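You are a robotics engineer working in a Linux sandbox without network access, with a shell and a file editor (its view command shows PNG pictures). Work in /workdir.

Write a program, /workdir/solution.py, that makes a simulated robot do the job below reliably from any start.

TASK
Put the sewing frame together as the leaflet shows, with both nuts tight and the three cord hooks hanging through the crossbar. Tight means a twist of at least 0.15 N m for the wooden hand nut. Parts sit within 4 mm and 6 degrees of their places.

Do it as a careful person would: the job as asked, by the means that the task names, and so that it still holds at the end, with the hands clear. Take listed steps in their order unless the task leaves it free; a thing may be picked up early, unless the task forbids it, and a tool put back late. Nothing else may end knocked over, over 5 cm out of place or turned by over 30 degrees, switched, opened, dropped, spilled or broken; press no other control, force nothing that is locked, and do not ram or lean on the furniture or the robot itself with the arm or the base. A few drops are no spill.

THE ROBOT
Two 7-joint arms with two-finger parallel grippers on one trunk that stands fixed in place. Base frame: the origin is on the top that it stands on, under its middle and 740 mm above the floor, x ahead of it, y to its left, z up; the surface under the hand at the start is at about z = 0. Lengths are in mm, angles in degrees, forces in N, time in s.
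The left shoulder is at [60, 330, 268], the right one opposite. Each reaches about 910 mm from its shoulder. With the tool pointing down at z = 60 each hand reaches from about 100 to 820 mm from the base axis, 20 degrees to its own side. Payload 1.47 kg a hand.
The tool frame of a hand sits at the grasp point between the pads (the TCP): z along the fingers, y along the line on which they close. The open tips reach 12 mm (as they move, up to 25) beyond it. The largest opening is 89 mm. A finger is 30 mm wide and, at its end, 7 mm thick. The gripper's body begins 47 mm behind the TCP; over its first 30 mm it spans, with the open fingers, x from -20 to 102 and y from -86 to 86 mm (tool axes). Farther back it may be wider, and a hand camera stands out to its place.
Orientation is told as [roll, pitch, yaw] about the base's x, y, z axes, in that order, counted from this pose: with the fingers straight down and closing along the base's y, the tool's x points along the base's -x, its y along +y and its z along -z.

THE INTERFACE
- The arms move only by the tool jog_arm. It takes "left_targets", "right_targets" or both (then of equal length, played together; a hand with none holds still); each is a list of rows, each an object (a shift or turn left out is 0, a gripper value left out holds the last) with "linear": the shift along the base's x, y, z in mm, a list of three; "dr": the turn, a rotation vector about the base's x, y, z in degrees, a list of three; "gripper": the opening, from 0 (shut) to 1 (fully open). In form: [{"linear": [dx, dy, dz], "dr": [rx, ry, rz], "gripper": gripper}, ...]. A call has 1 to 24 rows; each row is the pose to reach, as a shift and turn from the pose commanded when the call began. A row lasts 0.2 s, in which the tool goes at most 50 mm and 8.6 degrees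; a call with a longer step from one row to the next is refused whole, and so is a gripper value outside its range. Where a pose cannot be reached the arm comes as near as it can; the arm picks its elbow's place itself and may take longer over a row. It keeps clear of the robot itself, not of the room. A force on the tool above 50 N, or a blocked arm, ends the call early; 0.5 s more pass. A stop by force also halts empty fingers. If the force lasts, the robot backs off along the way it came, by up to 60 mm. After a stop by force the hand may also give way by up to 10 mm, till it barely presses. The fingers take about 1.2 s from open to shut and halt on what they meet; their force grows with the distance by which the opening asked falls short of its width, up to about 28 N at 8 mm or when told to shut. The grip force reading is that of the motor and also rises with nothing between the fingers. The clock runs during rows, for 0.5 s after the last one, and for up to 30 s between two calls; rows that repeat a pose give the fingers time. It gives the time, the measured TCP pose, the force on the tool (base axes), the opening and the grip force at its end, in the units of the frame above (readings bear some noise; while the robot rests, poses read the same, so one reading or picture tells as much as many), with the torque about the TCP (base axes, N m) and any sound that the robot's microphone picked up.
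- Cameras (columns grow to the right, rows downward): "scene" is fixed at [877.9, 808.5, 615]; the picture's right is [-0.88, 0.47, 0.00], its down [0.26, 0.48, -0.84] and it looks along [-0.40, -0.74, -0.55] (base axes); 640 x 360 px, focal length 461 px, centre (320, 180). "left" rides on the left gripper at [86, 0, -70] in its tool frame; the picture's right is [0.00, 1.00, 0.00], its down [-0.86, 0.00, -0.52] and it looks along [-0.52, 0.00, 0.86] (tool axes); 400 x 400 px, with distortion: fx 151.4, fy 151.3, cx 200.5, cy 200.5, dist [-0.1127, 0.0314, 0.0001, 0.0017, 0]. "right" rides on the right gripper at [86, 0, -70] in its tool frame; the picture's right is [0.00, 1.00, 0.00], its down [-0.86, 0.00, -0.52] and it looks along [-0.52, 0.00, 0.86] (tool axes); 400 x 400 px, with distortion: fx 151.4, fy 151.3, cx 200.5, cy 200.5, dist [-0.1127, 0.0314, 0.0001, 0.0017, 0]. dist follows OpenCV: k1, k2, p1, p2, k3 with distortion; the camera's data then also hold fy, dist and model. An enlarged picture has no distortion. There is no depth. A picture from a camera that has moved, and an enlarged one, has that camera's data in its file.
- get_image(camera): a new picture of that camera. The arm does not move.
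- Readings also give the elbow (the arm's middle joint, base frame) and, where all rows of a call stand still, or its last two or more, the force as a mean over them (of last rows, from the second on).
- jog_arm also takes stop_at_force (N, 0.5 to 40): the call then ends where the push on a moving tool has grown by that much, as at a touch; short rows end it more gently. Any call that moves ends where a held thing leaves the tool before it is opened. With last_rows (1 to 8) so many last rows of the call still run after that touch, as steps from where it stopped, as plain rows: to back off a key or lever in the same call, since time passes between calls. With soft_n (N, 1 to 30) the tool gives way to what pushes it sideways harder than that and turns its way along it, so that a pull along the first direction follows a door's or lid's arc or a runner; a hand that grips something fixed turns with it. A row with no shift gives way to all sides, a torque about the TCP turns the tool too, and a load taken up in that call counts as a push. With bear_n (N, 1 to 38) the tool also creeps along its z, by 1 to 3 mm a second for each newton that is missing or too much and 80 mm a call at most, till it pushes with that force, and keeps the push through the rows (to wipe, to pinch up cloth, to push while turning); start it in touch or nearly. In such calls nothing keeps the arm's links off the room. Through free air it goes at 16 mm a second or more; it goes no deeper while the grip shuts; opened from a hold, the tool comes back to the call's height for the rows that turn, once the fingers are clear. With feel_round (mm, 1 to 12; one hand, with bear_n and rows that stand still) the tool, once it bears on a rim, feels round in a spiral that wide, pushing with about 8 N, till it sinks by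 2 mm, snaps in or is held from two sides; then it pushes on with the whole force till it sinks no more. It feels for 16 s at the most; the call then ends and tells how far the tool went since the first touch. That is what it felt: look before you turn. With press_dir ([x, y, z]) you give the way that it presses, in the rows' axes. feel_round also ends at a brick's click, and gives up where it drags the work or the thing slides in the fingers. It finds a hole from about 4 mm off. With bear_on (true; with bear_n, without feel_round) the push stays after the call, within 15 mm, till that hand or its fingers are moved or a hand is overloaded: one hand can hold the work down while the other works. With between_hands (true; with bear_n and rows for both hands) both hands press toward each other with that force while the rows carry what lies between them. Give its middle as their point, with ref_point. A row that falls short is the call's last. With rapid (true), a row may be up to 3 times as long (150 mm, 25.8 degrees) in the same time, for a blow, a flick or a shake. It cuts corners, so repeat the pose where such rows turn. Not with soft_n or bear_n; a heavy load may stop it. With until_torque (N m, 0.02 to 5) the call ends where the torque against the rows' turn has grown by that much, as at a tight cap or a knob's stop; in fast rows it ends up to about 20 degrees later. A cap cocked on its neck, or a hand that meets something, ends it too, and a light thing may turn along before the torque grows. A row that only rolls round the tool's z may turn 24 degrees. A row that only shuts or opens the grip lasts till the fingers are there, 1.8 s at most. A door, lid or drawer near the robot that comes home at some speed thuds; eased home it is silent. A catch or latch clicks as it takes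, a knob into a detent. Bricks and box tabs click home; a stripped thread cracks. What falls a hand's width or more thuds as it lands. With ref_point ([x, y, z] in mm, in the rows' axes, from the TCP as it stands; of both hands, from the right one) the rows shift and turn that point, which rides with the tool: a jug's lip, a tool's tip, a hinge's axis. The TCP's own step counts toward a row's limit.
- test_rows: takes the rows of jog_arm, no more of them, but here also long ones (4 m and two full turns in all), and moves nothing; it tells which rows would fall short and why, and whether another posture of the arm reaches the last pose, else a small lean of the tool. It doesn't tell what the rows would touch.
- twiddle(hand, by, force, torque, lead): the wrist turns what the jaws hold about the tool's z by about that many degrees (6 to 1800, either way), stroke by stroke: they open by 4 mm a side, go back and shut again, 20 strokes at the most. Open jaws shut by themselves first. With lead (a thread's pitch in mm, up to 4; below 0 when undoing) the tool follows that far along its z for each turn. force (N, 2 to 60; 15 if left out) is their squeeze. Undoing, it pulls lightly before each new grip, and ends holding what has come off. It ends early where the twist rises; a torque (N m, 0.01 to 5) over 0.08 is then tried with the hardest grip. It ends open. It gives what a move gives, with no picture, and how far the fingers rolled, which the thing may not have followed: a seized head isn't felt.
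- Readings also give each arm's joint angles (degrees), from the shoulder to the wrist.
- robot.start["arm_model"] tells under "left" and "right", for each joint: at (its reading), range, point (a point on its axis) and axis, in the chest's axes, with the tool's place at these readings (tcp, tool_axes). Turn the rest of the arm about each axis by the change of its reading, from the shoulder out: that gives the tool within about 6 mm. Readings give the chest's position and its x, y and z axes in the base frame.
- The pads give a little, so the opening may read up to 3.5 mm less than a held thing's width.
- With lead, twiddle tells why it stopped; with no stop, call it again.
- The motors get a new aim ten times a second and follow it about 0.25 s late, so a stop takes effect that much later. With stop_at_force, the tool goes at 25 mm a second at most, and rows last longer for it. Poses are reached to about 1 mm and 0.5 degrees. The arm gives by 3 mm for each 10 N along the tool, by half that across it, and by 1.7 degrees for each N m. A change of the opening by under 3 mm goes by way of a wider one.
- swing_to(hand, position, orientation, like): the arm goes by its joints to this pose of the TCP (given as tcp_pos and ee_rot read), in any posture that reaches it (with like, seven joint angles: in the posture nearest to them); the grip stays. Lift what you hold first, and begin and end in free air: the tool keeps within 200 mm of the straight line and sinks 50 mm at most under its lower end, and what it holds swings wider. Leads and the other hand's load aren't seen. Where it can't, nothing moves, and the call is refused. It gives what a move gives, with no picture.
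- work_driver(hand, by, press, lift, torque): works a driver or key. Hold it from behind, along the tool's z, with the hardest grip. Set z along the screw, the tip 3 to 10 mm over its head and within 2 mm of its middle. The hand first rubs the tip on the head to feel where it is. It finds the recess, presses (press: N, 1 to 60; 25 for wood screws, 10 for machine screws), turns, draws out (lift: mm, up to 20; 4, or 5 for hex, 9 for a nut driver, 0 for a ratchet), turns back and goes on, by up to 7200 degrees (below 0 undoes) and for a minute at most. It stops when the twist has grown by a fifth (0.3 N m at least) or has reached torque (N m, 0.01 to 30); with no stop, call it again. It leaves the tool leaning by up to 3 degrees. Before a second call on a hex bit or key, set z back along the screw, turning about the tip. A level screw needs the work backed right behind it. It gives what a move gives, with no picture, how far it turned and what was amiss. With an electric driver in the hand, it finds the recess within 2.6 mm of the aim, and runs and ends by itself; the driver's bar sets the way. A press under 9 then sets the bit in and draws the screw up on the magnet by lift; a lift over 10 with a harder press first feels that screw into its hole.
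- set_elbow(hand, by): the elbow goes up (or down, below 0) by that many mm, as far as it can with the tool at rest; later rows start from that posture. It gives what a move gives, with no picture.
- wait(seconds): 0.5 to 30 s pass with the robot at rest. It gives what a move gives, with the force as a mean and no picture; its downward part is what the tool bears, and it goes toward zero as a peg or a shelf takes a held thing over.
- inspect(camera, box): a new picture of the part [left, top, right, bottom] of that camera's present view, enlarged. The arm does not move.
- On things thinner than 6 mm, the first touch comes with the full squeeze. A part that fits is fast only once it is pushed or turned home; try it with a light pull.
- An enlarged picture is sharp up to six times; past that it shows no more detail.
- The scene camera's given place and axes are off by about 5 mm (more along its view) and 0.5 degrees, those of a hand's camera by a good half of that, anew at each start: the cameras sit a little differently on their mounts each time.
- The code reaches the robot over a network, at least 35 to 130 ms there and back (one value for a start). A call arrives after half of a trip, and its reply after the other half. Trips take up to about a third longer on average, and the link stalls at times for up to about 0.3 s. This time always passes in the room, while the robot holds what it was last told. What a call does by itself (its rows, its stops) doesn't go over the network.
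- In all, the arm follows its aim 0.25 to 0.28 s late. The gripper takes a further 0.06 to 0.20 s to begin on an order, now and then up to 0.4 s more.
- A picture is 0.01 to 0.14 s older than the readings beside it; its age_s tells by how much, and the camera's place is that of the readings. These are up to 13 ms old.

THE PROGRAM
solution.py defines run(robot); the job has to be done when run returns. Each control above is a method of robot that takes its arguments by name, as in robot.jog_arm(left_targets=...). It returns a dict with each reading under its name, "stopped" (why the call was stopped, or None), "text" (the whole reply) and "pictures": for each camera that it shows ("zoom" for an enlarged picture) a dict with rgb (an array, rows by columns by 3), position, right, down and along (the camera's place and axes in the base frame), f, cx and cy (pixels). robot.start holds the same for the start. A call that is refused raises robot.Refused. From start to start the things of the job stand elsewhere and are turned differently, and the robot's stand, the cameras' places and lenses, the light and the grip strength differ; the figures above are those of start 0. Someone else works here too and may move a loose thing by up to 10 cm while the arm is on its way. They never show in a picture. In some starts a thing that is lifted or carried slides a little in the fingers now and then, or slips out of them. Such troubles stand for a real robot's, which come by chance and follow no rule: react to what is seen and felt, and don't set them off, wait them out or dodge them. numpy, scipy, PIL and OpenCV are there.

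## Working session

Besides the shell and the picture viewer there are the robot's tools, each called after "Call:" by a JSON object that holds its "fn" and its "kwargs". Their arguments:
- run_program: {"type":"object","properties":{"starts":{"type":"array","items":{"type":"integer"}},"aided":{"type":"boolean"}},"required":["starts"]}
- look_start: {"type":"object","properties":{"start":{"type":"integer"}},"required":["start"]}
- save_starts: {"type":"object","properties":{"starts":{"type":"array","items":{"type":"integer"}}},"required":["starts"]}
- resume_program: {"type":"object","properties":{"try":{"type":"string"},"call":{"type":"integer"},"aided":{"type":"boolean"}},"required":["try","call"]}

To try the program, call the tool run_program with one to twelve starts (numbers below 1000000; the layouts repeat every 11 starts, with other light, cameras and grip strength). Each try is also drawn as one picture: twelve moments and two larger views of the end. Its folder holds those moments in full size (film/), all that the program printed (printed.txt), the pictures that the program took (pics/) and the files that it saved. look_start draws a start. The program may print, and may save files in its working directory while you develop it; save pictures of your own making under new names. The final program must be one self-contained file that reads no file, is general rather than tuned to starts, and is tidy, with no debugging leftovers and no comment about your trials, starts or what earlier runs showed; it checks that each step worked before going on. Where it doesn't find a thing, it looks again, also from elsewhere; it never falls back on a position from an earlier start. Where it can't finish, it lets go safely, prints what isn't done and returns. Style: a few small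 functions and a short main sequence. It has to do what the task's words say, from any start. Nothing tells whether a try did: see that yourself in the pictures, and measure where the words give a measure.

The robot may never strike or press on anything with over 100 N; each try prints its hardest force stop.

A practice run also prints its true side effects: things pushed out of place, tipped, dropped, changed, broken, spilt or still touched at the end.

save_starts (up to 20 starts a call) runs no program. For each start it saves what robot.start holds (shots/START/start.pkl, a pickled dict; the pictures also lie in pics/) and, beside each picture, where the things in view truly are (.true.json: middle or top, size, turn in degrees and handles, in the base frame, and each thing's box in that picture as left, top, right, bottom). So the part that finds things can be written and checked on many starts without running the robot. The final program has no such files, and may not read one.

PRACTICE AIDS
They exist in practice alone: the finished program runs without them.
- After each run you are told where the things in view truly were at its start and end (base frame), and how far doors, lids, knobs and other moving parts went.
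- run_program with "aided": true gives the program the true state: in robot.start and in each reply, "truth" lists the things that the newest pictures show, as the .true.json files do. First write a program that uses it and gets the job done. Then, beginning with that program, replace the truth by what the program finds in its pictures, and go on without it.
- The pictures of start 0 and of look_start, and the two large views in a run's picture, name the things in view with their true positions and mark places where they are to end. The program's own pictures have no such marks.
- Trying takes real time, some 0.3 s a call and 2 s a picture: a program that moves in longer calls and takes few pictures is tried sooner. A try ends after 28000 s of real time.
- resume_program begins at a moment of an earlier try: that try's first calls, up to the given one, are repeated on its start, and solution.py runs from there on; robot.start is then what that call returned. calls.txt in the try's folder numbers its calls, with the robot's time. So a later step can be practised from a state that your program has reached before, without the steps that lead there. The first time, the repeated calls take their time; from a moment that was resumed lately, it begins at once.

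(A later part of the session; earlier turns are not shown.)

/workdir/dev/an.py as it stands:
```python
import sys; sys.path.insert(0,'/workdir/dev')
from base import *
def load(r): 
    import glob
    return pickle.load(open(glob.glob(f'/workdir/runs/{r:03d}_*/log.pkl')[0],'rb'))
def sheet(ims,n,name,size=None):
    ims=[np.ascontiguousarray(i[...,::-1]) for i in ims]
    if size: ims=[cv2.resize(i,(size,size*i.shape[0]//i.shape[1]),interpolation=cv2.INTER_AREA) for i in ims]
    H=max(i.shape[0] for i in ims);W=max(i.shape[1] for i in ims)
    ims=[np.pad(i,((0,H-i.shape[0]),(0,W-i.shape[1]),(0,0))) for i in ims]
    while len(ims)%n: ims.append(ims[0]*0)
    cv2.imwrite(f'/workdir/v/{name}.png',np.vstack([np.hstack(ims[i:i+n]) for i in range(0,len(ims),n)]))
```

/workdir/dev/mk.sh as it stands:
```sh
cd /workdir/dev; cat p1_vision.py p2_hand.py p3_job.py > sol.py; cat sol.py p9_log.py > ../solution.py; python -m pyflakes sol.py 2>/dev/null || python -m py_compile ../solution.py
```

```bash
cd /workdir; cat dev/p3_job.py
```

```text
# ---------------------------------------------------------------- the bench

@dataclass(eq=False)
class Part:
    kind: Kind
    pose: np.ndarray
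    seated: bool = False
    lost: bool = False

    def corners(self):
        return box(self.kind.size)

    def filling(self):
        size = np.array(self.kind.size)
        ticks = [np.linspace(low, low + 1, int(length / 15) + 2) for low, length in zip((-0.5, -0.5, 0), size)]
        return np.array(list(product(*ticks))) * size

    def heights(self, points, margin):
        """The height of its top under each point, or 0."""
        corners = placed(self.pose, self.corners())
        flat = pose(self.pose[:3, 3], yaw_of(self.pose))
        outline, local = placed(inv(flat), corners)[:, :2], placed(inv(flat), points)[..., :2]
        over = np.all((local > outline.min(axis=0) - margin) & (local < outline.max(axis=0) + margin), axis=-1)
        return over * corners[:, 2].max()


COUNTS = {BED: 1, BAR: 1, RACK: 1, STAND: 1, STRIP: 1, POST: 2, COLLAR: 2, NUT: 2, HOOK: 3}
HOLDERS = {POST: STAND, HOOK: RACK}


def detect(view, kind, z, centre, half, guesses=()):
    """Scores and poses of what looks like a kind of part near a point, the surest first."""
    cell = 2.5 if kind is BED else 1.5 if half > 60 else 1.0
    around = rim(rectangle(kind.size[0] + 24, kind.size[1] + 24), BOARD_TOP - z, gap=10)[:, :3]
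    turns = np.linspace(-1, 1, 7) * 300 / norm(kind.size[:2]) if kind.period else [0]
    nearby = [pose((x, y, 0), turn) for x, y, turn in product((-cell, 0, cell), (-cell, 0, cell), turns)]
    swept = [T for score, T in sweep(view, kind, z, centre, half, cell) if score > kind.least]
    found = []
    for T in [T for T in [*guesses, *swept] if has_tint(view, kind, T)][:8]:
        T = best_of([view], kind.edges, T @ np.array(nearby), 0.8)
        T = refine([view], kind.edges, T, (5, 5, 0, 0, 0, 5 if kind.period else 0), (1.5, 0.7, 0.4))
        red, green, _ = view.sample(view.project(placed(T, around))).T
        if agreement([view], kind.edges, T) > 0.55:
            found.append((match([view], kind.edges, [T], 0.4)[0] + 0.2 * np.mean(green > red), T))
    return sorted(found, key=lambda f: -f[0])


class Bench:
    """The two hands and what is known of the things before them."""

    def __init__(self, robot):
        self.hands = [Hand(robot, side) for side in ("left", "right")]
        self.scene = Overlook(robot)
        self.parts, self.active = [], None

    def of(self, kind, seated=None):
        return [p for p in self.parts if p.kind is kind and seated in (None, p.seated)]

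    @property
    def bed(self):
        return self.of(BED)[0]

    def lift_needed(self, hand, T, margin, opening=None, ignoring=None):
        """How far a hand at pose T would have to rise to stand above everything near it."""
        points = placed(T, hand.outline(opening))
        tops = [p.heights(points, margin) for p in self.parts if p not in (hand.part, ignoring) and not p.lost]
        return (np.max([*tops, np.zeros(len(points))], axis=0) - points[:, 2]).max()

    def travel(self, hand, goal, opening=None):
        """Take a hand to a pose, over everything on the way."""
        self.use(hand)
        start = hand.aim
        step = step_to(start, goal)
        step[5] = wrapped(yaw_of(goal) - 180) - wrapped(yaw_of(start) - 180)
        count = int(max(norm(step[:2]) / 25, abs(step[5]) / 7)) + 1
        way = [nudged(start, step * i / count) for i in range(count)] + [goal]
        if count > 1:
            gap = 25 if hand.part else 15
            floor = 50 + gap - min(placed(T, hand.outline())[:, 2].min() - T[2, 3] for T in (start, goal))
            z = np.array([max(T[2, 3] + max(self.lift_needed(hand, T, 20, FULL_OPENING) + gap, 0), floor) for T in way])
            apart = abs(np.subtract.outer(range(count + 1), range(count + 1)))
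            way = [raised(T, top - T[2, 3]) for T, top in zip(way, (z - 20 * np.maximum(apart - 1, 0)).max(axis=1))]
        hand.go(*way, goal, pace=35, opening=opening)

    def hover(self, hand, goal, opening=None):
        """Take a hand to a pose, or as far above it as it takes to stay clear."""
        self.travel(hand, raised(goal, max(self.lift_needed(hand, goal, 15, FULL_OPENING) + 12, 0)), opening)

    def use(self, hand):
        """Only one hand at a time is over the work."""
        if self.active is not hand:
            self.park()
            self.active = hand

    def park(self):
        hand = self.active
        if hand:
            self.travel(hand, tool_pose((390, 400 * hand.sign, 340), 180))
            hand.swing(hand.pose()[:3, 3])
            self.active = None

    def get_ready(self):
        for hand in self.hands:
            hand.shift(UP * max(360 - hand.aim[2, 3], 0))
        for hand in sorted(self.hands, key=lambda h: -h.sign * h.aim[1, 3]):
            hand.swing((420, 330 * hand.sign, 360))

    def is_vacant(self, part, T):
        """Whether a part could stand at pose T without being inside another."""
        spine = placed(T, [(0, y * part.kind.size[1], part.kind.size[2] / 2) for y in (-0.3, 0, 0.3)])
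        others = [p for p in self.parts if p is not part and not p.lost and p.kind is not HOLDERS.get(part.kind)
                  and all(hand.part is not p for hand in self.hands)]
        return part.seated or part.kind is BED or not any((p.heights(spine, 5) > T[2, 3] + 3).any() for p in others)

    def survey(self):
        """Find every part, looking from further places while some are missing."""
        for x, y, z in [(420, 330, 360), (470, 190, 340), (400, 230, 330), (500, 400, 300)]:
            views = []
            for hand in self.hands:
                hand.go(tool_pose((x, y * hand.sign, z), 180))
                for centre in [(450, hand.sign * 110, 20), (450, hand.sign * 370, 20)]:
                    view = hand.look(placed(pose(centre), box((340, 400, 0))), 0)
                    views.append((hand, view, centre))
            for kind, count in COUNTS.items():
                self.enlist(kind, count, views)
            missing = [kind.name for kind, count in COUNTS.items() if len(self.of(kind)) < count]
            if not missing:
                return
        raise Trouble("not found: " + ", ".join(missing))

    def enlist(self, kind, count, views):
        """Enter the parts of a kind that the views show and that an enlarged picture bears out."""
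        holders = self.of(HOLDERS.get(kind))
        if len(self.of(kind)) == count or kind in HOLDERS and not holders:
            return
        found = [(score, T, hand) for hand, view, centre in views
                 for score, T in (detect(view, kind, kind.rest, holders[0].pose[:3, 3], 80) if holders else
                                  detect(view, kind, kind.rest, centre, 250))]
        for _, T, hand in sorted(found, key=lambda f: -f[0])[:2 * count + 3]:
            part = Part(kind, T)
            if holders:
                part.pose = T @ pose(yaw=wrapped(yaw_of(holders[0].pose), 180))
                if not holders[0].heights(T[:3, 3], -5):
                    continue
            if len(self.of(kind)) < count and self.is_vacant(part, T) and self.sight(hand, part, 20):
                self.parts.append(part)

    def look(self, eye, part, points, margin):
        """An enlarged picture of points on a part, with what is known to stand in the way."""
        view = eye.look(points, margin)
        for hand in self.hands:
            if hand.part:
                hand.part.pose = hand.pose() @ hand.grasp
        view.solids = [solid for hand in self.hands for solid in hand.solids()]
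        view.solids += [(p.pose, corners) for p in self.parts if p is not part and not p.lost for corners in p.kind.solid]
        view.own = part.kind.solid if part.kind in (POST, HOOK) else []
        return view

    def sight(self, hand, part, within):
        """Look for a part near where it was; tells whether it was seen, and notes its pose."""
        kind, T = part.kind, part.pose
        view = self.look(hand, part, placed(T, part.corners()), within + 5)
        found = [F for score, F in detect(view, kind, T[2, 3], T[:3, 3], within + norm(kind.size[:2]) / 2 + 8, [T])
                 if score > 0.45 and norm(F[:2, 3] - T[:2, 3]) < 1.5 * within and self.is_vacant(part, F)]
        if not found:
            return False
        F = found[0] @ pose(yaw=kind.period * round(wrapped(yaw_of(T) - yaw_of(found[0])) / kind.period)
                            if kind.period else yaw_of(T) - yaw_of(found[0]))
        for other in self.parts:
            if part.kind is BED and other.seated:
                other.pose = F @ inv(T) @ other.pose
        part.pose = F
        return True

    def locate(self, hand, part, yaw=180.0, height=70.0):
        """Measure a part's pose from above it; if it has been moved, search more widely."""
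        for _ in range(3):
            self.hover(hand, tool_pose(placed(part.pose, UP * (part.kind.size[2] + height)), yaw))
            before = part.pose[:3, 3]
            if self.sight(hand, part, 15) and norm(part.pose[:3, 3] - before) < 20:
                return
            for aside in [(0, 0), (60, -60), (-30, 70)]:
                self.hover(hand, tool_pose((*(before[:2] + aside), max(before[2] + part.kind.size[2] + 90, 280)), 180))
                if self.sight(hand, part, 120):
                    break
            else:
                break
        part.lost = True
        raise Trouble(f"the {part.kind.name} is not where it was")

    def calibrate(self, hand):
        """Find the camera's error on its mount from views of the bed taken from three sides."""
        for _ in range(3):
            self.locate(hand, self.bed, height=170)
            views, row = [], placed(self.bed.pose, (ROW_X, 0, BED_TOP))
            for yaw, height in [(90, 150), (180, 80), (270, 150), (180, 260)]:
                self.hover(hand, tool_pose(row + UP * height, yaw))
                views.append(hand.look(placed(self.bed.pose, self.bed.corners())))
                hand.carriers.append(inv(hand.reading()) @ views[-1].told)
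            T = fit_mount(views, hand.mount, self.bed.pose)
            if min(agreement([view], BED.top, T) for view in views) > 0.8:
                self.bed.pose = T
                return
            hand.mount[:] = 0
        raise Trouble(f"the {hand.side} camera could not be calibrated")

    def calibrate_scene(self):
        """Find the fixed camera's error from its view of the bed; tells whether that worked."""
        bed = self.bed
        view = self.look(self.scene, bed, placed(bed.pose, bed.corners()), 35)
        for _, T in detect(view, BED, BOARD_TOP, bed.pose[:3, 3], 220)[:1]:
            self.scene.align(refine([view], BED.edges, T, (9, 9, 9, 0.4, 0.4, 0.4)), bed.pose)
        return agreement([view], BED.top, bed.pose) > 0.7


def fit_mount(views, mount, bed):
    """Set `mount` so that all views agree on one pose of the bed, and give that pose."""
    def errors(values):
        mount[:] = values[:6]
        T = nudged(bed, np.r_[values[6:8], 0, 0, 0, values[8]])
        return np.concatenate([misses(view, T, t) for view, t in zip(views, traces)] + [mount / [4, 4, 4, .5, .5, .5]])

    shifts = [pose((x, y, 0)) @ bed for x, y in product(np.arange(-15, 16, 1.5), repeat=2)]
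    starts = [refine([view], BED.top, best_of([view], BED.top, shifts), (9, 9, 9, 1, 1, 2)) for view in views]
    traces = [trace(view, BED.top, T, 0.6) for view, T in zip(views, starts)]
    values = optimize.least_squares(errors, np.r_[mount, 0, 0, 0], loss="soft_l1", f_scale=0.3).x
    errors(values)
    return nudged(bed, np.r_[values[6:8], 0, 0, 0, values[8]])


# ---------------------------------------------------------------- picking up

# For each kind: the height on the part at which the tool's origin stands, the width that is
# gripped, and the turns of the hand against the part that give such a grip.
GRIPS = {STRIP: (36.0, 12, (90, 270)), POST: (190.0, 12, (191, 169, 214, 146)),
         COLLAR: (26.5, 36, (180, 150, 210, 120, 240, 90, 270)), BAR: (25.0, 26, (90, 270)),
         NUT: (28.0, 34, range(0, 360, 60)), HOOK: (76.0, 20, (90, 270))}


def choose_hand(bench, part, goal):
    """The hand nearer to a part, unless only the other can also reach its place."""
    def strain(hand):
        fetch = hand.reach(placed(part.pose, UP * (part.kind.size[2] + 70)))
        return 20 * max(max(fetch, hand.reach((*goal[:2, 3], 300))) - ARM_SPAN, 0) + fetch + hand.reach(goal[:3, 3]) / 2
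    return min(bench.hands, key=strain)


def grip_pose(bench, hand, part):
    """The grip on a part that leaves the hand the most room."""
    height, width, turns = GRIPS[part.kind]
    point = placed(part.pose, UP * height)
    base = yaw_of(part.pose)
    poses = [tool_pose(point, base + turn) for turn in turns if abs(wrapped(base + turn - 180)) < 125]

    def cost(T):
        crowding = sum(bench.lift_needed(hand, T, margin, width + 18, part) > 0 for margin in (1, 4, 8, 14, 22))
        return 100 * crowding + abs(wrapped(yaw_of(T) - 180 - 5 * hand.sign))
    return min(poses, key=cost)


def pick(bench, hand, part):
    width = GRIPS[part.kind][1]
    for _ in range(4):
        bench.locate(hand, part, yaw_of(grip_pose(bench, hand, part)))
        grip = grip_pose(bench, hand, part)
        clear = max(placed(part.pose, part.corners())[:, 2].max() + TIP + 4 - grip[2, 3], 5)
        bench.travel(hand, raised(grip, clear), opening=width + 18)
        before = part.pose[:3, 3]
        if not bench.sight(hand, part, 10) or norm(part.pose[:3, 3] - before) > 3:
            continue
        grip[:2, 3] = placed(part.pose, UP * GRIPS[part.kind][0])[:2]
        if not hand.press(grip[:3, 3] - hand.pose()[:3, 3], 6, 4):
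            hand.steer((0, 0, 0), grip[:3, 3], 0.6)
            hand.set_fingers(0)
            if abs(hand["width"] - width) < 3.5:
                hand.part, hand.grasp, hand.hold_width = part, inv(hand.pose()) @ part.pose, hand["width"]
                hand.grasp[1, 3] = 0
                return draw_out(hand)
            hand.set_fingers(width + 18)
        hand.shift(UP * 50)
    raise Trouble(f"the {part.kind.name} could not be gripped")


def draw_out(hand):
    """Lift the held part out of its stand or rack, easing it free where it catches."""
    height = {POST: TENON + 8, HOOK: HOOK_DROP + 6}.get(hand.part.kind, 0)
    start = hand.aim
    for aside in [(0, 0), (0, 0), (1, 0), (-1, 0), (0, 2), (0, -2)]:
        if not height or not hand.press(start[:3, 3] + (*aside, height) - hand.aim[:3, 3], 8, 3):
            return
        hand.press(np.r_[start[:2, 3] - hand.aim[:2, 3], -3], 8)
    hand.press(start[:3, 3] - hand.aim[:3, 3], 8)
    raise Trouble(f"the {hand.part.kind.name} is caught in its holder")


def fit_held(views, kind, tool, grasp, swivel):
    """Score and pose of a held part. It may have slid down, tipped between the pads or swivelled."""
    edges, pads = np.vstack([kind.edges, *kind.hidden]), tool @ pose((0, 0, 18))
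    held = inv(pads) @ tool @ grasp
    arm = norm(placed(held, box(kind.size)), axis=1).max()
    slides = [pads @ pose(pitch=turn) @ pose((x, 0, z)) @ held for z, x, turn in product(
        np.arange(-6, 22, 1.5), np.arange(-3, 3.1, 1.5), np.linspace(-1, 1, 21) * min(900 / arm, 20))]
    fits = []
    for slid, T in enumerate([tool @ grasp, best_of(views, edges, slides)]):
        if swivel and kind.hidden:
            T = best_of(views, np.vstack(kind.hidden), [T @ pose(yaw=turn) for turn in np.arange(-24, 24.1, 2)], 0.4)
        spread = (1, 0.5, 1.5 * slid, 0.15, 100 / arm, 6 * swivel if kind.hidden else 0.3 if kind.period else 0)
        T = refine(views, edges, T, spread, (1.2, 0.7, 0.4), tool)
        fits.append((match(views, edges, [T], 0.4)[0] - 0.05 * slid, T))
    return max(fits, key=lambda fit: fit[0])


def measure_grasp(bench, hand, swivel=True):
    """See how the held part sits in the fingers; gives the score of the fit."""
    part, T = hand.part, hand.pose() @ hand.grasp
    groups = [placed(T, points) for points in part.kind.details or [part.corners()]]
    views = [bench.look(hand, part, points - UP * 5, 16) for points in groups]
    if part.kind in (STRIP, POST):
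        views.append(bench.look(bench.scene, part, groups[0], 30))
    score, part.pose = fit_held(views, part.kind, hand.pose(), hand.grasp, swivel)
    hand.grasp = inv(hand.pose()) @ part.pose
    return score


# ---------------------------------------------------------------- putting in place

@dataclass
class Place:
    kind: Kind
    y: float                # along the bed's row of holes
    z: float                # of the part's underside, over the bed's underside
    depth: float            # how far the part goes down once it has entered
    part: Part = None


POST_FOOT = BED_TOP - TENON
COLLAR_SEAT = POST_FOOT + SHOULDER
BAR_SEAT = COLLAR_SEAT + COLLAR_HEIGHT
NUT_SEAT = BAR_SEAT + BAR_HEIGHT
POST_TOP = POST_FOOT + POST_LENGTH


def leaflet_steps():
    pair = (POST_Y, -POST_Y)
    return [Place(STRIP, 0, BED_TOP - GROOVE_DEPTH, GROOVE_DEPTH),
            *[Place(POST, y, POST_FOOT, TENON) for y in pair],
            *[Place(COLLAR, y, COLLAR_SEAT, POST_TOP - COLLAR_SEAT) for y in pair],
            Place(BAR, 0, BAR_SEAT, POST_TOP - BAR_SEAT),
            *[Place(NUT, y, NUT_SEAT, POST_TOP - NUT_SEAT) for y in pair[::-1]],
            *[Place(HOOK, y, NUT_SEAT - HOOK_DROP, HOOK_DROP) for y in (-SLOT_Y, 0, SLOT_Y)]]


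def planned(bench, place):
    return bench.bed.pose @ pose((ROW_X, place.y, place.z))


def post_tip(bench, hand, y):
    """Where the tip of a seated upright is; it leans a little in its hole."""
    upright = bench.bed.pose @ pose((ROW_X, y, POST_FOOT))
    post = min(bench.of(POST), key=lambda p: norm(p.pose[:3, 3] - upright[:3, 3]))
    view = bench.look(hand, post, placed(upright, [UP * SHOULDER, UP * POST_LENGTH]), 16)
    leans = [upright @ pose(pitch=a, roll=b) for a, b in product(np.linspace(-1.2, 1.2, 13), repeat=2)]
    T = refine([view], POST_TIP, best_of([view], POST_TIP, leans, 0.4), (0, 0, 0, 1, 1, 0), (0.8, 0.5, 0.4))
    return placed(T if agreement([view], POST_TIP, T) > 0.5 else upright, UP * POST_LENGTH)


def held_at(hand, T):
    """The hand's pose that has the held part at pose T, or at a turn of it that is as good."""
    kind = hand.part.kind
    period = {POST: 90, HOOK: 360, COLLAR: 30}.get(kind, kind.period)
    poses = [T @ pose(yaw=turn) @ inv(hand.grasp) for turn in np.arange(0, 360, period)]
    return min(poses, key=lambda P: abs(wrapped(yaw_of(P) - 180)) + 0.2 * abs(wrapped(yaw_of(P) - yaw_of(hand.aim))))


def measure_place(bench, hand, place):
    """Bring the held part near its place, long parts over the plain board, and measure both afresh."""
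    aside = {STRIP: (62, 0, 25), POST: (66, 0, 20), BAR: (60, 0, 25)}.get(place.kind, (0, 0, 45))
    for _ in range(3):
        bench.hover(hand, held_at(hand, raised(planned(bench, place) @ pose(aside), place.depth)))
        if bench.sight(hand, bench.bed, 8):
            break
        bench.locate(hand, bench.bed, yaw_of(hand.aim), 200)
    measure_grasp(bench, hand)
    goal = planned(bench, place)
    if place.kind in (COLLAR, NUT):
        goal[:2, 3] = post_tip(bench, hand, place.y)[:2]
    if place.kind is BAR:
        one, two = [post_tip(bench, hand, y) for y in (-POST_Y, POST_Y)]
        goal = pose((*(one + two)[:2] / 2, goal[2, 3]), np.degrees(np.arctan2(one[0] - two[0], two[1] - one[1])))
    if place.kind is HOOK:
        bar = bench.of(BAR)[0]
        if not bench.sight(hand, bar, 8):
            raise Trouble("the crossbar is not on the uprights")
        slot = placed(bar.pose, (0, place.y * np.sign(bar.pose[:3, 1] @ goal[:3, 1]), 0))
        goal = pose((*slot[:2], goal[2, 3]), yaw_of(goal) + wrapped(yaw_of(bar.pose) - yaw_of(goal), 180))
    return goal


def height_over(hand, goal):
    """How far the highest corner of the held part's underside is above its goal."""
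    return placed(hand.pose() @ hand.grasp, hand.part.corners()[::2])[:, 2].max() - goal[2, 3]


def lower(bench, hand, goal, depth, left):
    """Lower the held part, which enters `depth` above its goal; tells whether it got within `left` of it."""
    bench.travel(hand, held_at(hand, raised(goal, depth + 16)))
    for above in (16, 4):
        hand.steer(hand.grasp[:3, 3], goal[:3, 3] + UP * (depth + above), 0.5)
        for force in (5, 9, 13):
            met = hand.press(-UP * (height_over(hand, goal) + 3), force, 2.5)
            if height_over(hand, goal) < left or not met:
                break
        measure_grasp(bench, hand, swivel=False)
        if height_over(hand, goal) < left + 1:
            return True
        lowest = placed(hand.part.pose, hand.part.corners())[:, 2].min()
        hand.press(UP * (goal[2, 3] + depth + 4 - lowest), 15, 4)
    return False


def enter(bench, hand, place, left):
    for _ in range(3):
        goal = measure_place(bench, hand, place)
        if lower(bench, hand, goal, place.depth, left):
            return goal
    raise Trouble(f"the {place.kind.name} does not go into its place")


def tighten(hand, goal):
    for _ in range(4):
        hand.call("twiddle", hand=hand.side, by=1800, lead=PITCH, torque=0.25)
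        hand.aim = hand.pose()
        if height_over(hand, goal) < 1.5:
            return


def seat_error(bench, hand, place):
    """Look at a part that was put in its place; gives the score of the fit and the step to where it is."""
    part, goal = place.part, place.part.pose
    eyes = [hand, bench.scene] if part.kind in (STRIP, POST) else [hand]
    views = [bench.look(eye, part, placed(goal, part.corners()), 20) for eye in eyes]
    turns = np.arange(0, 60, 4) if part.kind is NUT else [0]
    poses = [goal @ pose(UP * z, turn) for z, turn in product(np.arange(-3, place.depth + 3), turns)]
    T = refine(views, part.kind.edges, best_of(views, part.kind.edges, poses),
               (2, 2, 2, 1, 1, 3 if part.kind.period else 0))
    return match(views, part.kind.edges, [T], 0.4)[0], T


def assemble(bench, place):
    loose = bench.of(place.kind, seated=False)
    part = min(loose, key=lambda p: norm(p.pose[:2, 3] - planned(bench, place)[:2, 3]))
    hand = choose_hand(bench, part, planned(bench, place))
    pick(bench, hand, part)
    goal = enter(bench, hand, place, place.depth - 4 if place.kind is NUT else 1.5)
    if place.kind is NUT:
        tighten(hand, goal)
    part.pose, part.seated, place.part = goal, True, part
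    hand.let_go()
    hand.shift(UP * 55)
    seat_error(bench, hand, place)


def run(robot):
    bench = Bench(robot)
    bench.get_ready()
    bench.survey()
    for hand in bench.hands[::-1]:
        bench.calibrate(hand)
    bench.park()
    bench.calibrate_scene()
    for place in leaflet_steps():
        assemble(bench, place)
    bench.park()
```

```bash
cd /workdir; sh dev/mk.sh
```

```text
(no output)
```

Call:
{"fn": "run_program", "kwargs": {"starts": [1], "aided": true}}

```text
start 1: the program ran to its end; ended at 460 s after 220 calls; force stops 0; side effects: none; picture: runs/009_start1/film.png
truly, at the start (base frame, mm): upright middle [388.0, -358.0, 121.0], turned 90.0 degrees; upright middle [388.0, -278.0, 121.0], turned 90.0 degrees; collar middle [513.0, -358.0, 18.0], turned 90.0 degrees; collar middle [513.0, -278.0, 18.0], turned 90.0 degrees; crossbar middle [538.0, -73.0, 27.0], turned 90.0 degrees; cord hook middle [353.0, 127.0, 57.0], turned 90.0 degrees; cord hook middle [353.0, 172.0, 57.0], turned 90.0 degrees; cord hook middle [353.0, 217.0, 57.0], turned 90.0 degrees; fence strip middle [538.0, 172.0, 23.0], turned 90.0 degrees; wooden hand nut middle [453.0, 132.0, 20.0], turned 90.0 degrees; wooden hand nut middle [453.0, 212.0, 20.0], turned 90.0 degrees; frame bed middle [398.0, -73.0, 30.0], turned 90.0 degrees; green work board middle [448.0, -73.0, 38.0], turned 90.0 degrees; leaflet middle [171.0, 26.0, 133.0], turned 90.0 degrees
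truly, at the end (base frame, mm): upright middle [433.0, -185.0, 125.0], turned 90.0 degrees; upright middle [433.0, 39.0, 125.0], turned 90.0 degrees; collar middle [433.0, -185.0, 189.0], turned 89.0 degrees; collar middle [433.0, 40.0, 189.0], turned 90.0 degrees; crossbar middle [433.0, -73.0, 201.0], turned 90.0 degrees; cord hook middle [353.0, 127.0, 57.0], turned 90.0 degrees; cord hook middle [353.0, 172.0, 57.0], turned 90.0 degrees; cord hook middle [353.0, 217.0, 57.0], turned 90.0 degrees; fence strip middle [433.0, -73.0, 50.0], turned 90.0 degrees; wooden hand nut middle [433.0, -185.0, 217.0], turned -80.0 degrees; wooden hand nut middle [453.0, 212.0, 20.0], turned 90.0 degrees; frame bed middle [398.0, -73.0, 30.0], turned 90.0 degrees; green work board middle [448.0, -73.0, 38.0], turned 90.0 degrees; leaflet middle [173.0, 27.0, 133.0], turned 89.0 degrees
): the arm was blocked (upper arm on something outside); the commanded pose is now the measured one

end 459.6
```

```bash
cd /workdir; cut -c1-330 runs/009_start1/trace.txt
```

```text
  11.7 c11 v5 sight r frame bed 20 [398.4 -71.3  12. ] -0.1
  11.7 c12 v6 sight l crossbar 20 [538.2 -71.2  20. ] 0.2
  11.7 c13 v7 sight l hook rack 20 [352.9 173.2  12. ] 0.1
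  11.7 c14 v8 sight r stand 20 [ 388.6 -317.9   12. ] 0.2
  11.7 c15 v9 sight l fence strip 20 [537.8 173.4  12. ] 0.1
  11.7 c16 v10 sight r upright 20 [ 387.6 -358.4   16. ] 0.2
  11.7 c17 v11 sight r upright 20 [ 387.3 -277.8   16. ] 0.2
  11.7 c18 v12 sight r collar 20 [ 513.8 -277.8   12. ] -0.0
  11.7 c19 v13 sight r collar 20 [ 513.6 -358.4   12. ] -0.0
  11.7 c20 v14 sight r hand nut 20 [453.9 135.5  12. ] -0.4
  11.7 c21 v15 sight l hand nut 20 [452.6 213.   12. ] 0.0
  11.7 c22 v16 sight l cord hook 20 [352.9 173.1  27. ] 0.1
  11.7 c23 v17 sight l cord hook 20 [352.7 217.9  27. ] 0.1
  11.7 c24 v18 sight r cord hook 20 [352.8 130.7  27. ] 0.1
  46.7 c26 v19 sight r frame bed 15 [397.8 -73.5  12. ] -0.1
  63.2 c34 v23 mount right [-1.22, -1.87, 0.97, -0.1, 0.11, 0.03] [398.9 -72.6  12. ] rpy[ 0.   0.  -0.1]
  72.8 c38 v24 sight l frame bed 15 [397.9 -72.4  12. ] 0.1
  89.2 c46 v28 mount left [0.73, 0.03, -1.09, 0.08, 0.03, 0.07] [398.5 -73.1  12. ] rpy[0.  0.  0.1]
  95.6 c49 v29 mount scene True [-1.61, -5.97, -0.7, -0.1, -0.23, -0.06]
  95.6 c49 v29 ==== fence strip 0
 100.9 c51 v30 sight l fence strip 15 [538.2 171.5  12. ] 0.1
 104.0 c53 v31 sight l fence strip 10 [538.3 171.1  12. ] 0.1
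 115.6 c62 v32 sight l frame bed 8 [398.6 -73.8  12. ] 0.2
 115.6 c64 v34 grasp fence strip 0.67 moved [ 0.1 -0.1  0.  -0.   0.2 -0.2] w 12.0 yaw 0.3 TRUE-est [-0.5  1.4  0.6] yaw 0.0 tilt 0
 121.7 c68 v36 inplace fence strip 0.7 moved [-0.1 -0.1  0.  -0.  -0.3 -0. ] w 12.0 yaw 0.3 TRUE-est [-0.9  1.3  0.3] yaw 0.0 tilt 0
 121.7 c68 v36 lowered True -0.0
 124.9 c72 v38 seat fence strip 0.73 [ 0.2  0.8 -0.4  0.2 -0.1  0. ] TRUE-est [-0.8  0.9  0.4] yaw 0.0 tilt 0
 124.9 c72 v38 ==== upright 112.0
 133.4 c76 v39 sight r upright 15 [ 388.9 -277.9   16. ] 0.2
 136.1 c78 v40 sight r upright 10 [ 388.9 -277.8   16. ] 0.2
 152.2 c87 v41 sight r frame bed 8 [398.6 -72.8  12. ] -0.1
 152.2 c90 v44 grasp upright 0.65 moved [ 0.  -0.1  0.  -0.1  0.1  1.2] w 11.7 yaw -1.1 TRUE-est [-1.  -0.4 -0.3] yaw 0.0 tilt 0
 162.2 c94 v44    . jog r [5] [436.1, 39.1, 211.0] F [0.1, 0.3, 0.8]  
 162.2 c97 v47 inplace upright 0.66 moved [-1.  -0.1  0.   0.1 -0.1 -0. ] w 11.7 yaw -0.3 TRUE-est [-0.6 -0.5 -0.2] yaw 1.0 tilt 1
 162.2 c97 v47 lowered True 0.3
 165.1 c101 v49 seat upright 0.53 [-0.2 -0.   0.6 -0.1  0.  -0. ] TRUE-est [-0.7 -0.2 -0.6] yaw 0.0 tilt 0
 165.1 c101 v49 ==== upright -112.0
 170.1 c103 v50 sight r upright 15 [ 388.8 -357.7   16. ] 0.2
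 172.4 c105 v51 sight r upright 10 [ 389.1 -357.9   16. ] 0.2
 184.7 c111 v52 sight r frame bed 8 [398.8 -72.8  12. ] -0.1
 184.7 c114 v55 grasp upright 0.7 moved [ 0.6 -0.2 -1.5 -0.   0.4  0.8] w 11.3 yaw -1.2 TRUE-est [-0.6 -0.6 -1.9] yaw 0.0 tilt 0
 194.8 c118 v55    . jog r [5] [436.0, -184.0, 209.7] F [-0.1, 0.2, 1.0]  
 196.1 c119 v55    . jog r [9] [436.5, -184.1, 209.9] F [-0.6, -1.0, 0.6]  
 197.5 c123 v58 inplace upright 0.62 moved [-1.9  0.8  0.8 -0.3 -0.6  0. ] w 11.3 yaw -0.4 TRUE-est [-0.7  0.1 -0.9] yaw 0.0 tilt 1
 197.5 c123 v58 lowered True 1.3
 200.8 c127 v60 seat upright 0.61 [ 0.1  0.2  0.4 -0.   0.   0. ] TRUE-est [-1.  -0.5 -0.4] yaw 0.0 tilt 0
 200.8 c127 v60 ==== collar 112.0
 203.9 c129 v61 sight r collar 15 [ 513.7 -277.6   12. ] -0.0
 206.3 c131 v62 sight r collar 10 [ 513.4 -277.6   12. ] -0.0
 215.2 c136 v63 sight r frame bed 8 [398.7 -72.8  12. ] -0.0
 215.2 c137 v64 grasp collar 0.69 moved [-0.4 -0.  -0.  -0.  -0.4 -0. ] w 36.0 yaw -0.5 TRUE-est [-0.4 -0.1  0.7] yaw 0.0 tilt 0
 215.2 c138 v65 tip 112.0 lean [-0.   0.2 -0. ]
 229.7 c147 v66 inplace collar 0.69 moved [-0. -0.  0. -0.  0.  0.] w 36.0 yaw -0.4 TRUE-est [-0.3 -0.   0.8] yaw 0.0 tilt 0
 229.7 c147 v66 lowered True -0.7
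 232.2 c150 v67 seat collar 0.72 [ 0.1  0.8 -0.4 -0.   0.   0. ] TRUE-est [-0.9  0.   0.4] yaw 0.0 tilt 0
 232.2 c150 v67 ==== collar -112.0
 237.2 c152 v68 sight r collar 15 [ 513.9 -357.6   12. ] -0.0
 238.9 c154 v69 sight r collar 10 [ 513.7 -357.6   12. ] -0.0
 247.5 c160 v70 sight r frame bed 8 [399.2 -72.7  12. ] -0.0
 247.5 c161 v71 grasp collar 0.69 moved [ 0.2 -0.1 -0.  -0.  -0.   0. ] w 36.1 yaw -0.3 TRUE-est [-0.6 -0.1 -0.5] yaw 0.0 tilt 0
 247.5 c162 v72 tip -112.0 lean [-0.1  0.1 -0. ]
 258.9 c168 v73 inplace collar 0.64 moved [ 0.  -0.  -0.  -0.   0.2 -0. ] w 36.1 yaw -0.4 TRUE-est [-0.5  0.1  0.3] yaw 0.0 tilt 0
 258.9 c168 v73 lowered True -0.2
 261.9 c171 v74 seat collar 0.74 [ 0.1  0.4 -0.3 -0.  -0.   0. ] TRUE-est [-0.2  0.4  0.3] yaw 0.0 tilt 0
 261.9 c171 v74 ==== crossbar 0
 266.2 c173 v75 sight r crossbar 15 [538.9 -72.7  20. ] -0.0
 269.4 c175 v76 sight r crossbar 10 [538.9 -72.7  20. ] -0.1
 280.5 c183 v77 sight r frame bed 8 [398.8 -72.6  12. ] -0.0
 280.5 c184 v78 grasp crossbar 0.84 moved [ 0.3  0.   0.  -0.  -0.1  0.4] w 25.9 yaw -1.0 TRUE-est [-0.8  0.1  0.2] yaw -1.0 tilt 0
 280.5 c185 v79 tip -112.0 lean [ 0.   0.1 -0. ]
 280.5 c186 v80 tip 112.0 lean [ 0. -0.  0.]
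 289.1 c188 v80    . jog r [5] [434.4, -71.9, 218.6] F [-0.6, 0.2, -0.8]  
 289.1 c189 v81 inplace crossbar 0.76 moved [-0.2 -0.   0.  -0.  -0.1 -0. ] w 25.9 yaw -0.5 TRUE-est [-1.2 -0.2  0.1] yaw 0.0 tilt 0
 289.1 c189 v81 lowered True -0.0
 291.7 c192 v82 seat crossbar 0.74 [ 0.8  0.4 -0.8  0.   0.  -0.2] TRUE-est [-0.6  0.3  0.3] yaw 0.0 tilt 0
 291.7 c192 v82 ==== hand nut -112.0
 300.5 c196 v83 sight l hand nut 15 [453.6 132.2  12. ] -0.1
 302.7 c198 v84 sight l hand nut 10 [453.6 132.4  12. ] 0.1
 313.0 c204 v85 sight l frame bed 8 [398.5 -73.2  12. ] 0.1
 313.0 c205 v86 grasp hand nut 0.72 moved [-0.1 -0.3  0.   0.   0.5 -0. ] w 33.5 yaw 59.9 TRUE-est [-0.2 -0.4  0.2] yaw 60.0 tilt 0
 313.0 c206 v87 tip -112.0 lean [-0.3  0.1 -0. ]
 323.9 c213 v87    . jog l [5] [433.6, -186.1, 245.9] F [-0.8, -0.3, 1.1]  
 323.9 c214 v88 inplace hand nut 0.72 moved [ 0.1  0.1 -0.   0.   0.1 -0. ] w 33.5 yaw 60.4 TRUE-est [ 0.2 -0.  -0.4] yaw 60.0 tilt 0
 323.9 c214 v88 lowered True 10.1
 389.7 c215 v88    . twi l [1800, 3.0, 0.25] [433.0, -185.1, 240.2] F [-0.4, 0.2, -0.1] T [-0.03, -0.03, -0.03] w 51.3 None {'fingers rolled': 1120.0, 'strokes': 7}
 454.3 c216 v88    . twi l [1800, 3.0, 0.25] [433.7, -186.9, 236.2] F [0.3, 0.7, 0.2] T [-0.01, -0.03, -0.02] w 51.3 None {'fingers rolled': 910.0, 'strokes': 6}
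 456.6 c219 v89 seat hand nut 0.86 [ 0.1 -1.5 -0.7  0.3 -0.  10.1] TRUE-est [-0.8  1.7  1.2] yaw -170.0 tilt 0
 456.6 c219 v89 ==== hand nut 112.0
 459.6 c220 v89    . jog l [] [433.3, -128.4, 274.3] F [0.3, -1.3, -0.5] stopped in row 6 (left hand): the arm was blocked (upper arm on something outside); the commanded pose is now the measured one {'the left upper arm leant on something, up to 76 N': '', 'hardest press of base, trunk or arm so far': '76 N', 'stops so far': 1}
 459.6 c220 v89 TROUBLE the left hand did not get there: stopped in row 6 (left hand): the arm was blocked (upper arm on something outside); the commanded pose is now the measured one
 459.6 c220 v89 Traceback (most recent call last):
  File "solution.py", line 1119, in run
    try: _run(_Robot(robot))
         ~~~~^^^^^^^^^^^^^^^
  File "solution.py", line 1042, in run
    assemble(bench, place)
    ~~~~~~~~^^^^^^^^^^^^^^
  File "solution.py", line 1078, in g
    r = f(*a, **k)
  File "solution.py", line 1023, in assemble
    pick(bench, hand, part)
    ~~~~^^^^^^^^^^^^^^^^^^^
  File "solution.py", line 834, in pick
    bench.locate(hand, part, yaw_of(grip_pose(bench, hand, part)))
    ~~~~~~~~~~~~^^^^^^^^^^^^^^^^^^^^^^^^^^^^^^^^^^^^^^^^^^^^^^^^^^
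  File "solution.py", line 748, in locate
    self.hover(hand, tool_pose(placed(part.pose, UP * (part.kind.size[2] + height)), yaw))
    ~~~~~~~~~~^^^^^^^^^^^^^^^^^^^^^^^^^^^^^^^^^^^^^^^^^^^^^^^^^^^^^^^^^^^^^^^^^^^^^^^^^^^^
  File "solution.py", line 657, in hover
    self.travel(hand, raised(goal, max(self.lift_needed(hand, goal, 15, FULL_OPENING) + 12, 0)), opening)
    ~~~~~~~~~~~^^^^^^^^^^^^^^^^^^^^^^^^^^^^^^^^^^^^^^^^^^^^^^^^^^^^^^^^^^^^^^^^^^^^^^^^^^^^^^^^^^^^^^^^^^
  File "solution.py", line 653, in travel
    hand.go(*way, goal, pace=35, opening=opening)
    ~~~~~~~^^^^^^^^^^^^^^^^^^^^^^^^^^^^^^^^^^^^^^
  File "solution.py", line 525, in go
    raise Trouble(f"the {self.side} hand did not get there: {stopped}")
<run_path>.Trouble: the left hand did not get there: stopped in row 6 (left hand): the arm was blocked (upper arm on something outside); the commanded pose is now the measured one

 459.6 c220 v89 end cpu 53.413856281
```

View /workdir/runs/009_start1/film.png

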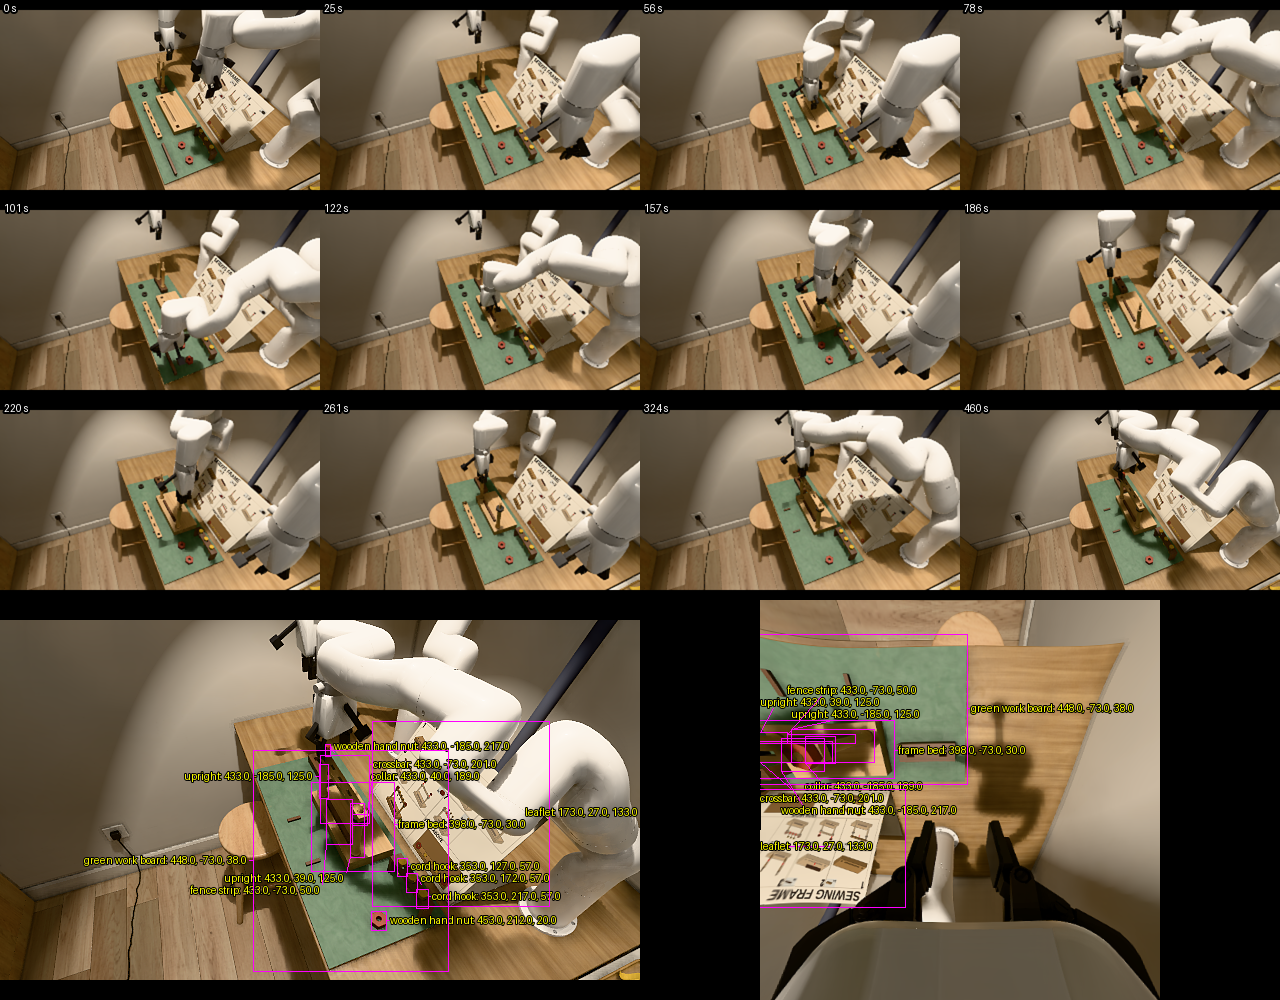

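```bash
cd /workdir/dev; cat lv.py; python - <<'E'
import pickle,numpy as np
L=pickle.load(open('../runs/009_start1/log.pkl','rb'))
for n,k,r in L['calls'][-14:]:
    print(n,{a:b for a,b in k.items() if 'targets' not in a},r['time'],r['left_tcp_pos'],r['left_ee_rot'],r['left_joint angles'],r['left_elbow'])
    if n=='twiddle': print(r['text'][:1500])
print(L['calls'][0][2].keys())
import glob
s=pickle.load(open(sorted(glob.glob('../shots/*/start.pkl'))[0],'rb'))
for j in s['arm_model']['left']['joints'] if 'joints' in s['arm_model']['left'] else s['arm_model']['left'].items(): print(j)
E
```

```text
import sys,pickle,glob
sys.path.insert(0,'/workdir/dev')
from sol import *
from an import sheet
np.set_printoptions(precision=2,suppress=True,linewidth=200)
KINDS={k.name:k for k in COUNTS}
class Log:
    def __init__(s,run,start):
        s.dir=f'/workdir/runs/{run:03d}_start{start}'; s.L=pickle.load(open(s.dir+'/log.pkl','rb')); s.fits=s.L['fits']; s.calls=s.L['calls']
    def view(s,i,mount=None):
        e=s.L['views'][i]; p=dict(e['meta']); p['rgb']=np.ascontiguousarray(cv2.imdecode(e['jpg'],1)[...,::-1])
        last=[x for x in s.L['views'] if x['side']==e['side']][-1]
        v=View(p,last['mount'].copy() if mount is None else mount); v.solids=e.get('solids',[]); v.tool=e['tool']; v.own=e.get('own',[]); v.truth=e.get('truth'); v.side=e['side']; v.index=i
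        if 'held' in e: v.held=e['held']
        return v
    def show(s,idx,name='a',n=5,size=400,overlay=True):
        ims=[]
        for i in idx:
            v=s.view(i); im=v.picture['rgb'].copy(); tag=''
            for t,k,T,vs in s.fits:
                if i in vs and overlay:
                    tag=t+' '+k; v.own=KINDS[k].solid if k in('upright','cord hook') else []; im=draw(v,POST_TIP if k=='tip' else np.vstack([KINDS[k].edges,*(KINDS[k].hidden if t=='grasp' else [])]),T,im)
            cv2.putText(im,f'{i} {tag}',(3,14),0,.5,(255,0,0),1,cv2.LINE_AA); ims.append(im)
        sheet(ims,n,name,size)
def draw(v,edges,T,im=None):
    im=v.picture['rgb'].copy() if im is None else im
    pts,f,a,seen=trace(v,edges,T,.4)
    for u,s in zip(v.project(placed(T,pts)),seen): cv2.circle(im,(int(u[0]*16),int(u[1]*16)),18,(0,0,255) if s else (255,0,255),-1,cv2.LINE_AA,4)
    return im
def D(T):
    e=Rotation.from_matrix(T[:3,:3]).as_euler('xyz',degrees=True); return f"{T[:3,3].round(1)} rpy{e.round(1)}"
def G(T): return D(T@np.diag([-1.,1,-1,1]))
if __name__=='__main__':
    a=sys.argv; Log(int(a[1]),int(a[2])).show([int(x) for x in a[3:]],n=min(5,len(a)-3))
jog_arm {} 308.0 [452.9, 132.5, 39.5] [-0.2, 0.3, 120.0] [31.3, 13.7, -4.5, 135.4, 2.1, 30.6, -34.8] [163.3, 269.1, 540.0]
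jog_arm {} 313.0 [434.0, -182.9, 301.8] [0.1, 0.7, 179.8] [53.0, 35.5, 1.9, 55.4, -1.6, 88.6, 54.4] [186.8, 157.9, 476.6]
jog_arm {} 315.6 [432.7, -182.4, 272.4] [-0.1, 0.2, -179.7] [52.9, 34.4, 2.0, 62.0, -1.3, 83.6, 54.9] [184.7, 161.9, 479.9]
jog_arm {} 316.5 [433.6, -186.1, 274.5] [-0.1, 0.2, -179.7] [53.0, 35.4, 2.0, 59.9, -1.4, 84.6, 55.0] [186.9, 159.5, 474.1]
jog_arm {} 317.5 [433.5, -186.0, 274.5] [-0.1, 0.2, -179.7] [53.0, 35.4, 2.0, 60.0, -1.4, 84.6, 55.0] [186.9, 159.5, 474.1]
jog_arm {} 318.4 [433.5, -186.0, 274.5] [-0.1, 0.2, -179.7] [53.0, 35.4, 2.0, 60.0, -1.4, 84.6, 55.0] [186.9, 159.5, 474.1]
jog_arm {} 319.4 [433.5, -186.0, 274.5] [-0.1, 0.2, -179.7] [53.0, 35.4, 2.0, 60.0, -1.4, 84.6, 55.0] [186.9, 159.5, 474.1]
jog_arm {} 320.4 [433.5, -186.0, 274.5] [-0.1, 0.2, -179.7] [53.0, 35.4, 2.0, 60.0, -1.4, 84.6, 55.0] [186.9, 159.5, 474.1]
jog_arm {'stop_at_force': 5} 323.9 [433.6, -186.1, 245.9] [-0.3, 0.2, -179.7] [52.9, 34.9, 2.1, 65.5, -1.5, 79.7, 55.1] [187.8, 162.5, 477.1]
twiddle {'hand': 'left', 'by': 1800, 'lead': 3.0, 'torque': 0.25} 389.7 [433.0, -185.1, 240.2] [0.1, 0.8, -40.1] [30.1, 41.2, 40.7, 64.6, -25.4, 83.5, -153.5] [236.0, 188.6, 463.3]
time: 389.7
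left_tcp_pos: [433.0, -185.1, 240.2]
left_ee_rot: [0.1, 0.8, -40.1]
left_contact_force: [-0.4, 0.2, -0.1]
left_mean force: [-0.12, 0.09, -0.03]
left_torque: [-0.03, -0.03, -0.03]
left_width: 51.3
left_gripper_force: 0.0
left_joint angles: [30.1, 41.2, 40.7, 64.6, -25.4, 83.5, -153.5]
left_elbow: [236.0, 188.6, 463.3]
right_tcp_pos: [389.8, -401.0, 341.4]
right_ee_rot: [0.0, -0.1, 179.8]
right_contact_force: [0.0, 0.0, 0.9]
right_mean force: [0.0, 0.11, -0.12]
right_torque: [0.03, -0.01, -0.01]
right_width: 41.6
right_gripper_force: 0.0
right_joint angles: [12.3, -29.1, -18.4, 124.0, -8.9, 84.1, -2.8]
right_elbow: [-32.2, -367.5, 548.9]
chest position: [-0.2, 0.0, 268.0]
chest axes: [[1.0, 0.0, 0.0], [0.0, 1.0, 0.0], [0.0, 0.0, 1.0]]
fingers rolled: 1120.0
strokes: 7
twiddle {'hand': 'left', 'by': 1800, 'lead': 3.0, 'torque': 0.25} 454.3 [433.7, -186.9, 236.2] [0.2, 0.6, -49.9] [29.7, 41.8, 41.8, 64.7, -26.7, 83.1, -162.8] [236.5, 189.7, 462.5]
time: 454.3
left_tcp_pos: [433.7, -186.9, 236.2]
left_ee_rot: [0.2, 0.6, -49.9]
left_contact_force: [0.3, 0.7, 0.2]
left_mean force: [0.28, -0.04, 0.43]
left_torque: [-0.01, -0.03, -0.02]
left_width: 51.3
left_gripper_force: 0.0
left_joint angles: [29.7, 41.8, 41.8, 64.7, -26.7, 83.1, -162.8]
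left_elbow: [236.5, 189.7, 462.5]
right_tcp_pos: [389.8, -401.0, 341.4]
right_ee_rot: [0.0, -0.1, 179.8]
right_contact_force: [-0.7, 0.3, 0.7]
right_mean force: [0.04, -0.02, -0.06]
right_torque: [0.0, -0.01, 0.0]
right_width: 41.6
right_gripper_force: 0.0
right_joint angles: [12.2, -29.1, -18.4, 124.0, -8.8, 84.1, -2.8]
right_elbow: [-32.2, -367.5, 548.9]
chest position: [-0.2, 0.0, 268.0]
chest axes: [[1.0, 0.0, 0.0], [0.0, 1.0, 0.0], [0.0, 0.0, 1.0]]
fingers rolled: 910.0
strokes: 6
jog_arm {} 455.5 [433.7, -186.9, 236.2] [0.2, 0.6, -49.9] [29.7, 41.8, 41.8, 64.7, -26.7, 83.1, -162.8] [236.5, 189.7, 462.5]
jog_arm {} 456.6 [435.0, -185.3, 291.8] [-0.1, 0.7, -49.9] [33.7, 43.0, 41.3, 52.2, -26.5, 93.2, -164.8] [230.7, 174.7, 456.4]
jog_arm {} 459.6 [433.3, -128.4, 274.3] [0.3, 1.2, -69.8] [6.6, 44.8, 73.8, 74.5, -42.9, 91.2, -175.5] [268.9, 256.1, 467.4]
dict_keys(['stopped', 'text', 'time', 'left_tcp_pos', 'left_ee_rot', 'left_contact_force', 'left_torque', 'left_width', 'left_gripper_force', 'left_joint angles', 'left_elbow', 'right_tcp_pos', 'right_ee_rot', 'right_contact_force', 'right_torque', 'right_width', 'right_gripper_force', 'right_joint angles', 'right_elbow', "left joints allow a turn about the tool's z of", 'chest position', 'chest axes', 'truth'])
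('at', [80.35, 68.76, -126.52, 126.14, 50.4, 103.56, 122.23])
('range', [[-175.0, 175.0], [-116.0, 118.0], [-175.0, 175.0], [-3.0, 181.0], [-175.0, 175.0], [-95.0, 178.0], [-175.0, 175.0]])
('point', [[60.0, 330.0, 0.0], [60.0, 330.0, 0.0], [105.8, 60.8, 106.2], [145.5, 79.0, 135.3], [367.4, 319.0, 263.6], [367.4, 319.0, 263.6], [407.9, 383.3, 166.6]])
('axis', [[0.0, 0.0, -1.0], [0.9859, 0.1676, 0.0], [-0.1562, 0.9189, -0.3623], [-0.6355, 0.1873, 0.7491], [-0.5185, -0.8223, -0.2343], [-0.8459, 0.5334, 0.0], [0.0001, 0.0001, 1.0]])
('slides', [False, False, False, False, False, False, False])
('tcp', [407.9, 383.3, 16.8])
('tool_axes', [[-1.0, 0.0001, 0.0001], [0.0001, 1.0, -0.0001], [-0.0001, -0.0001, -1.0]])
```

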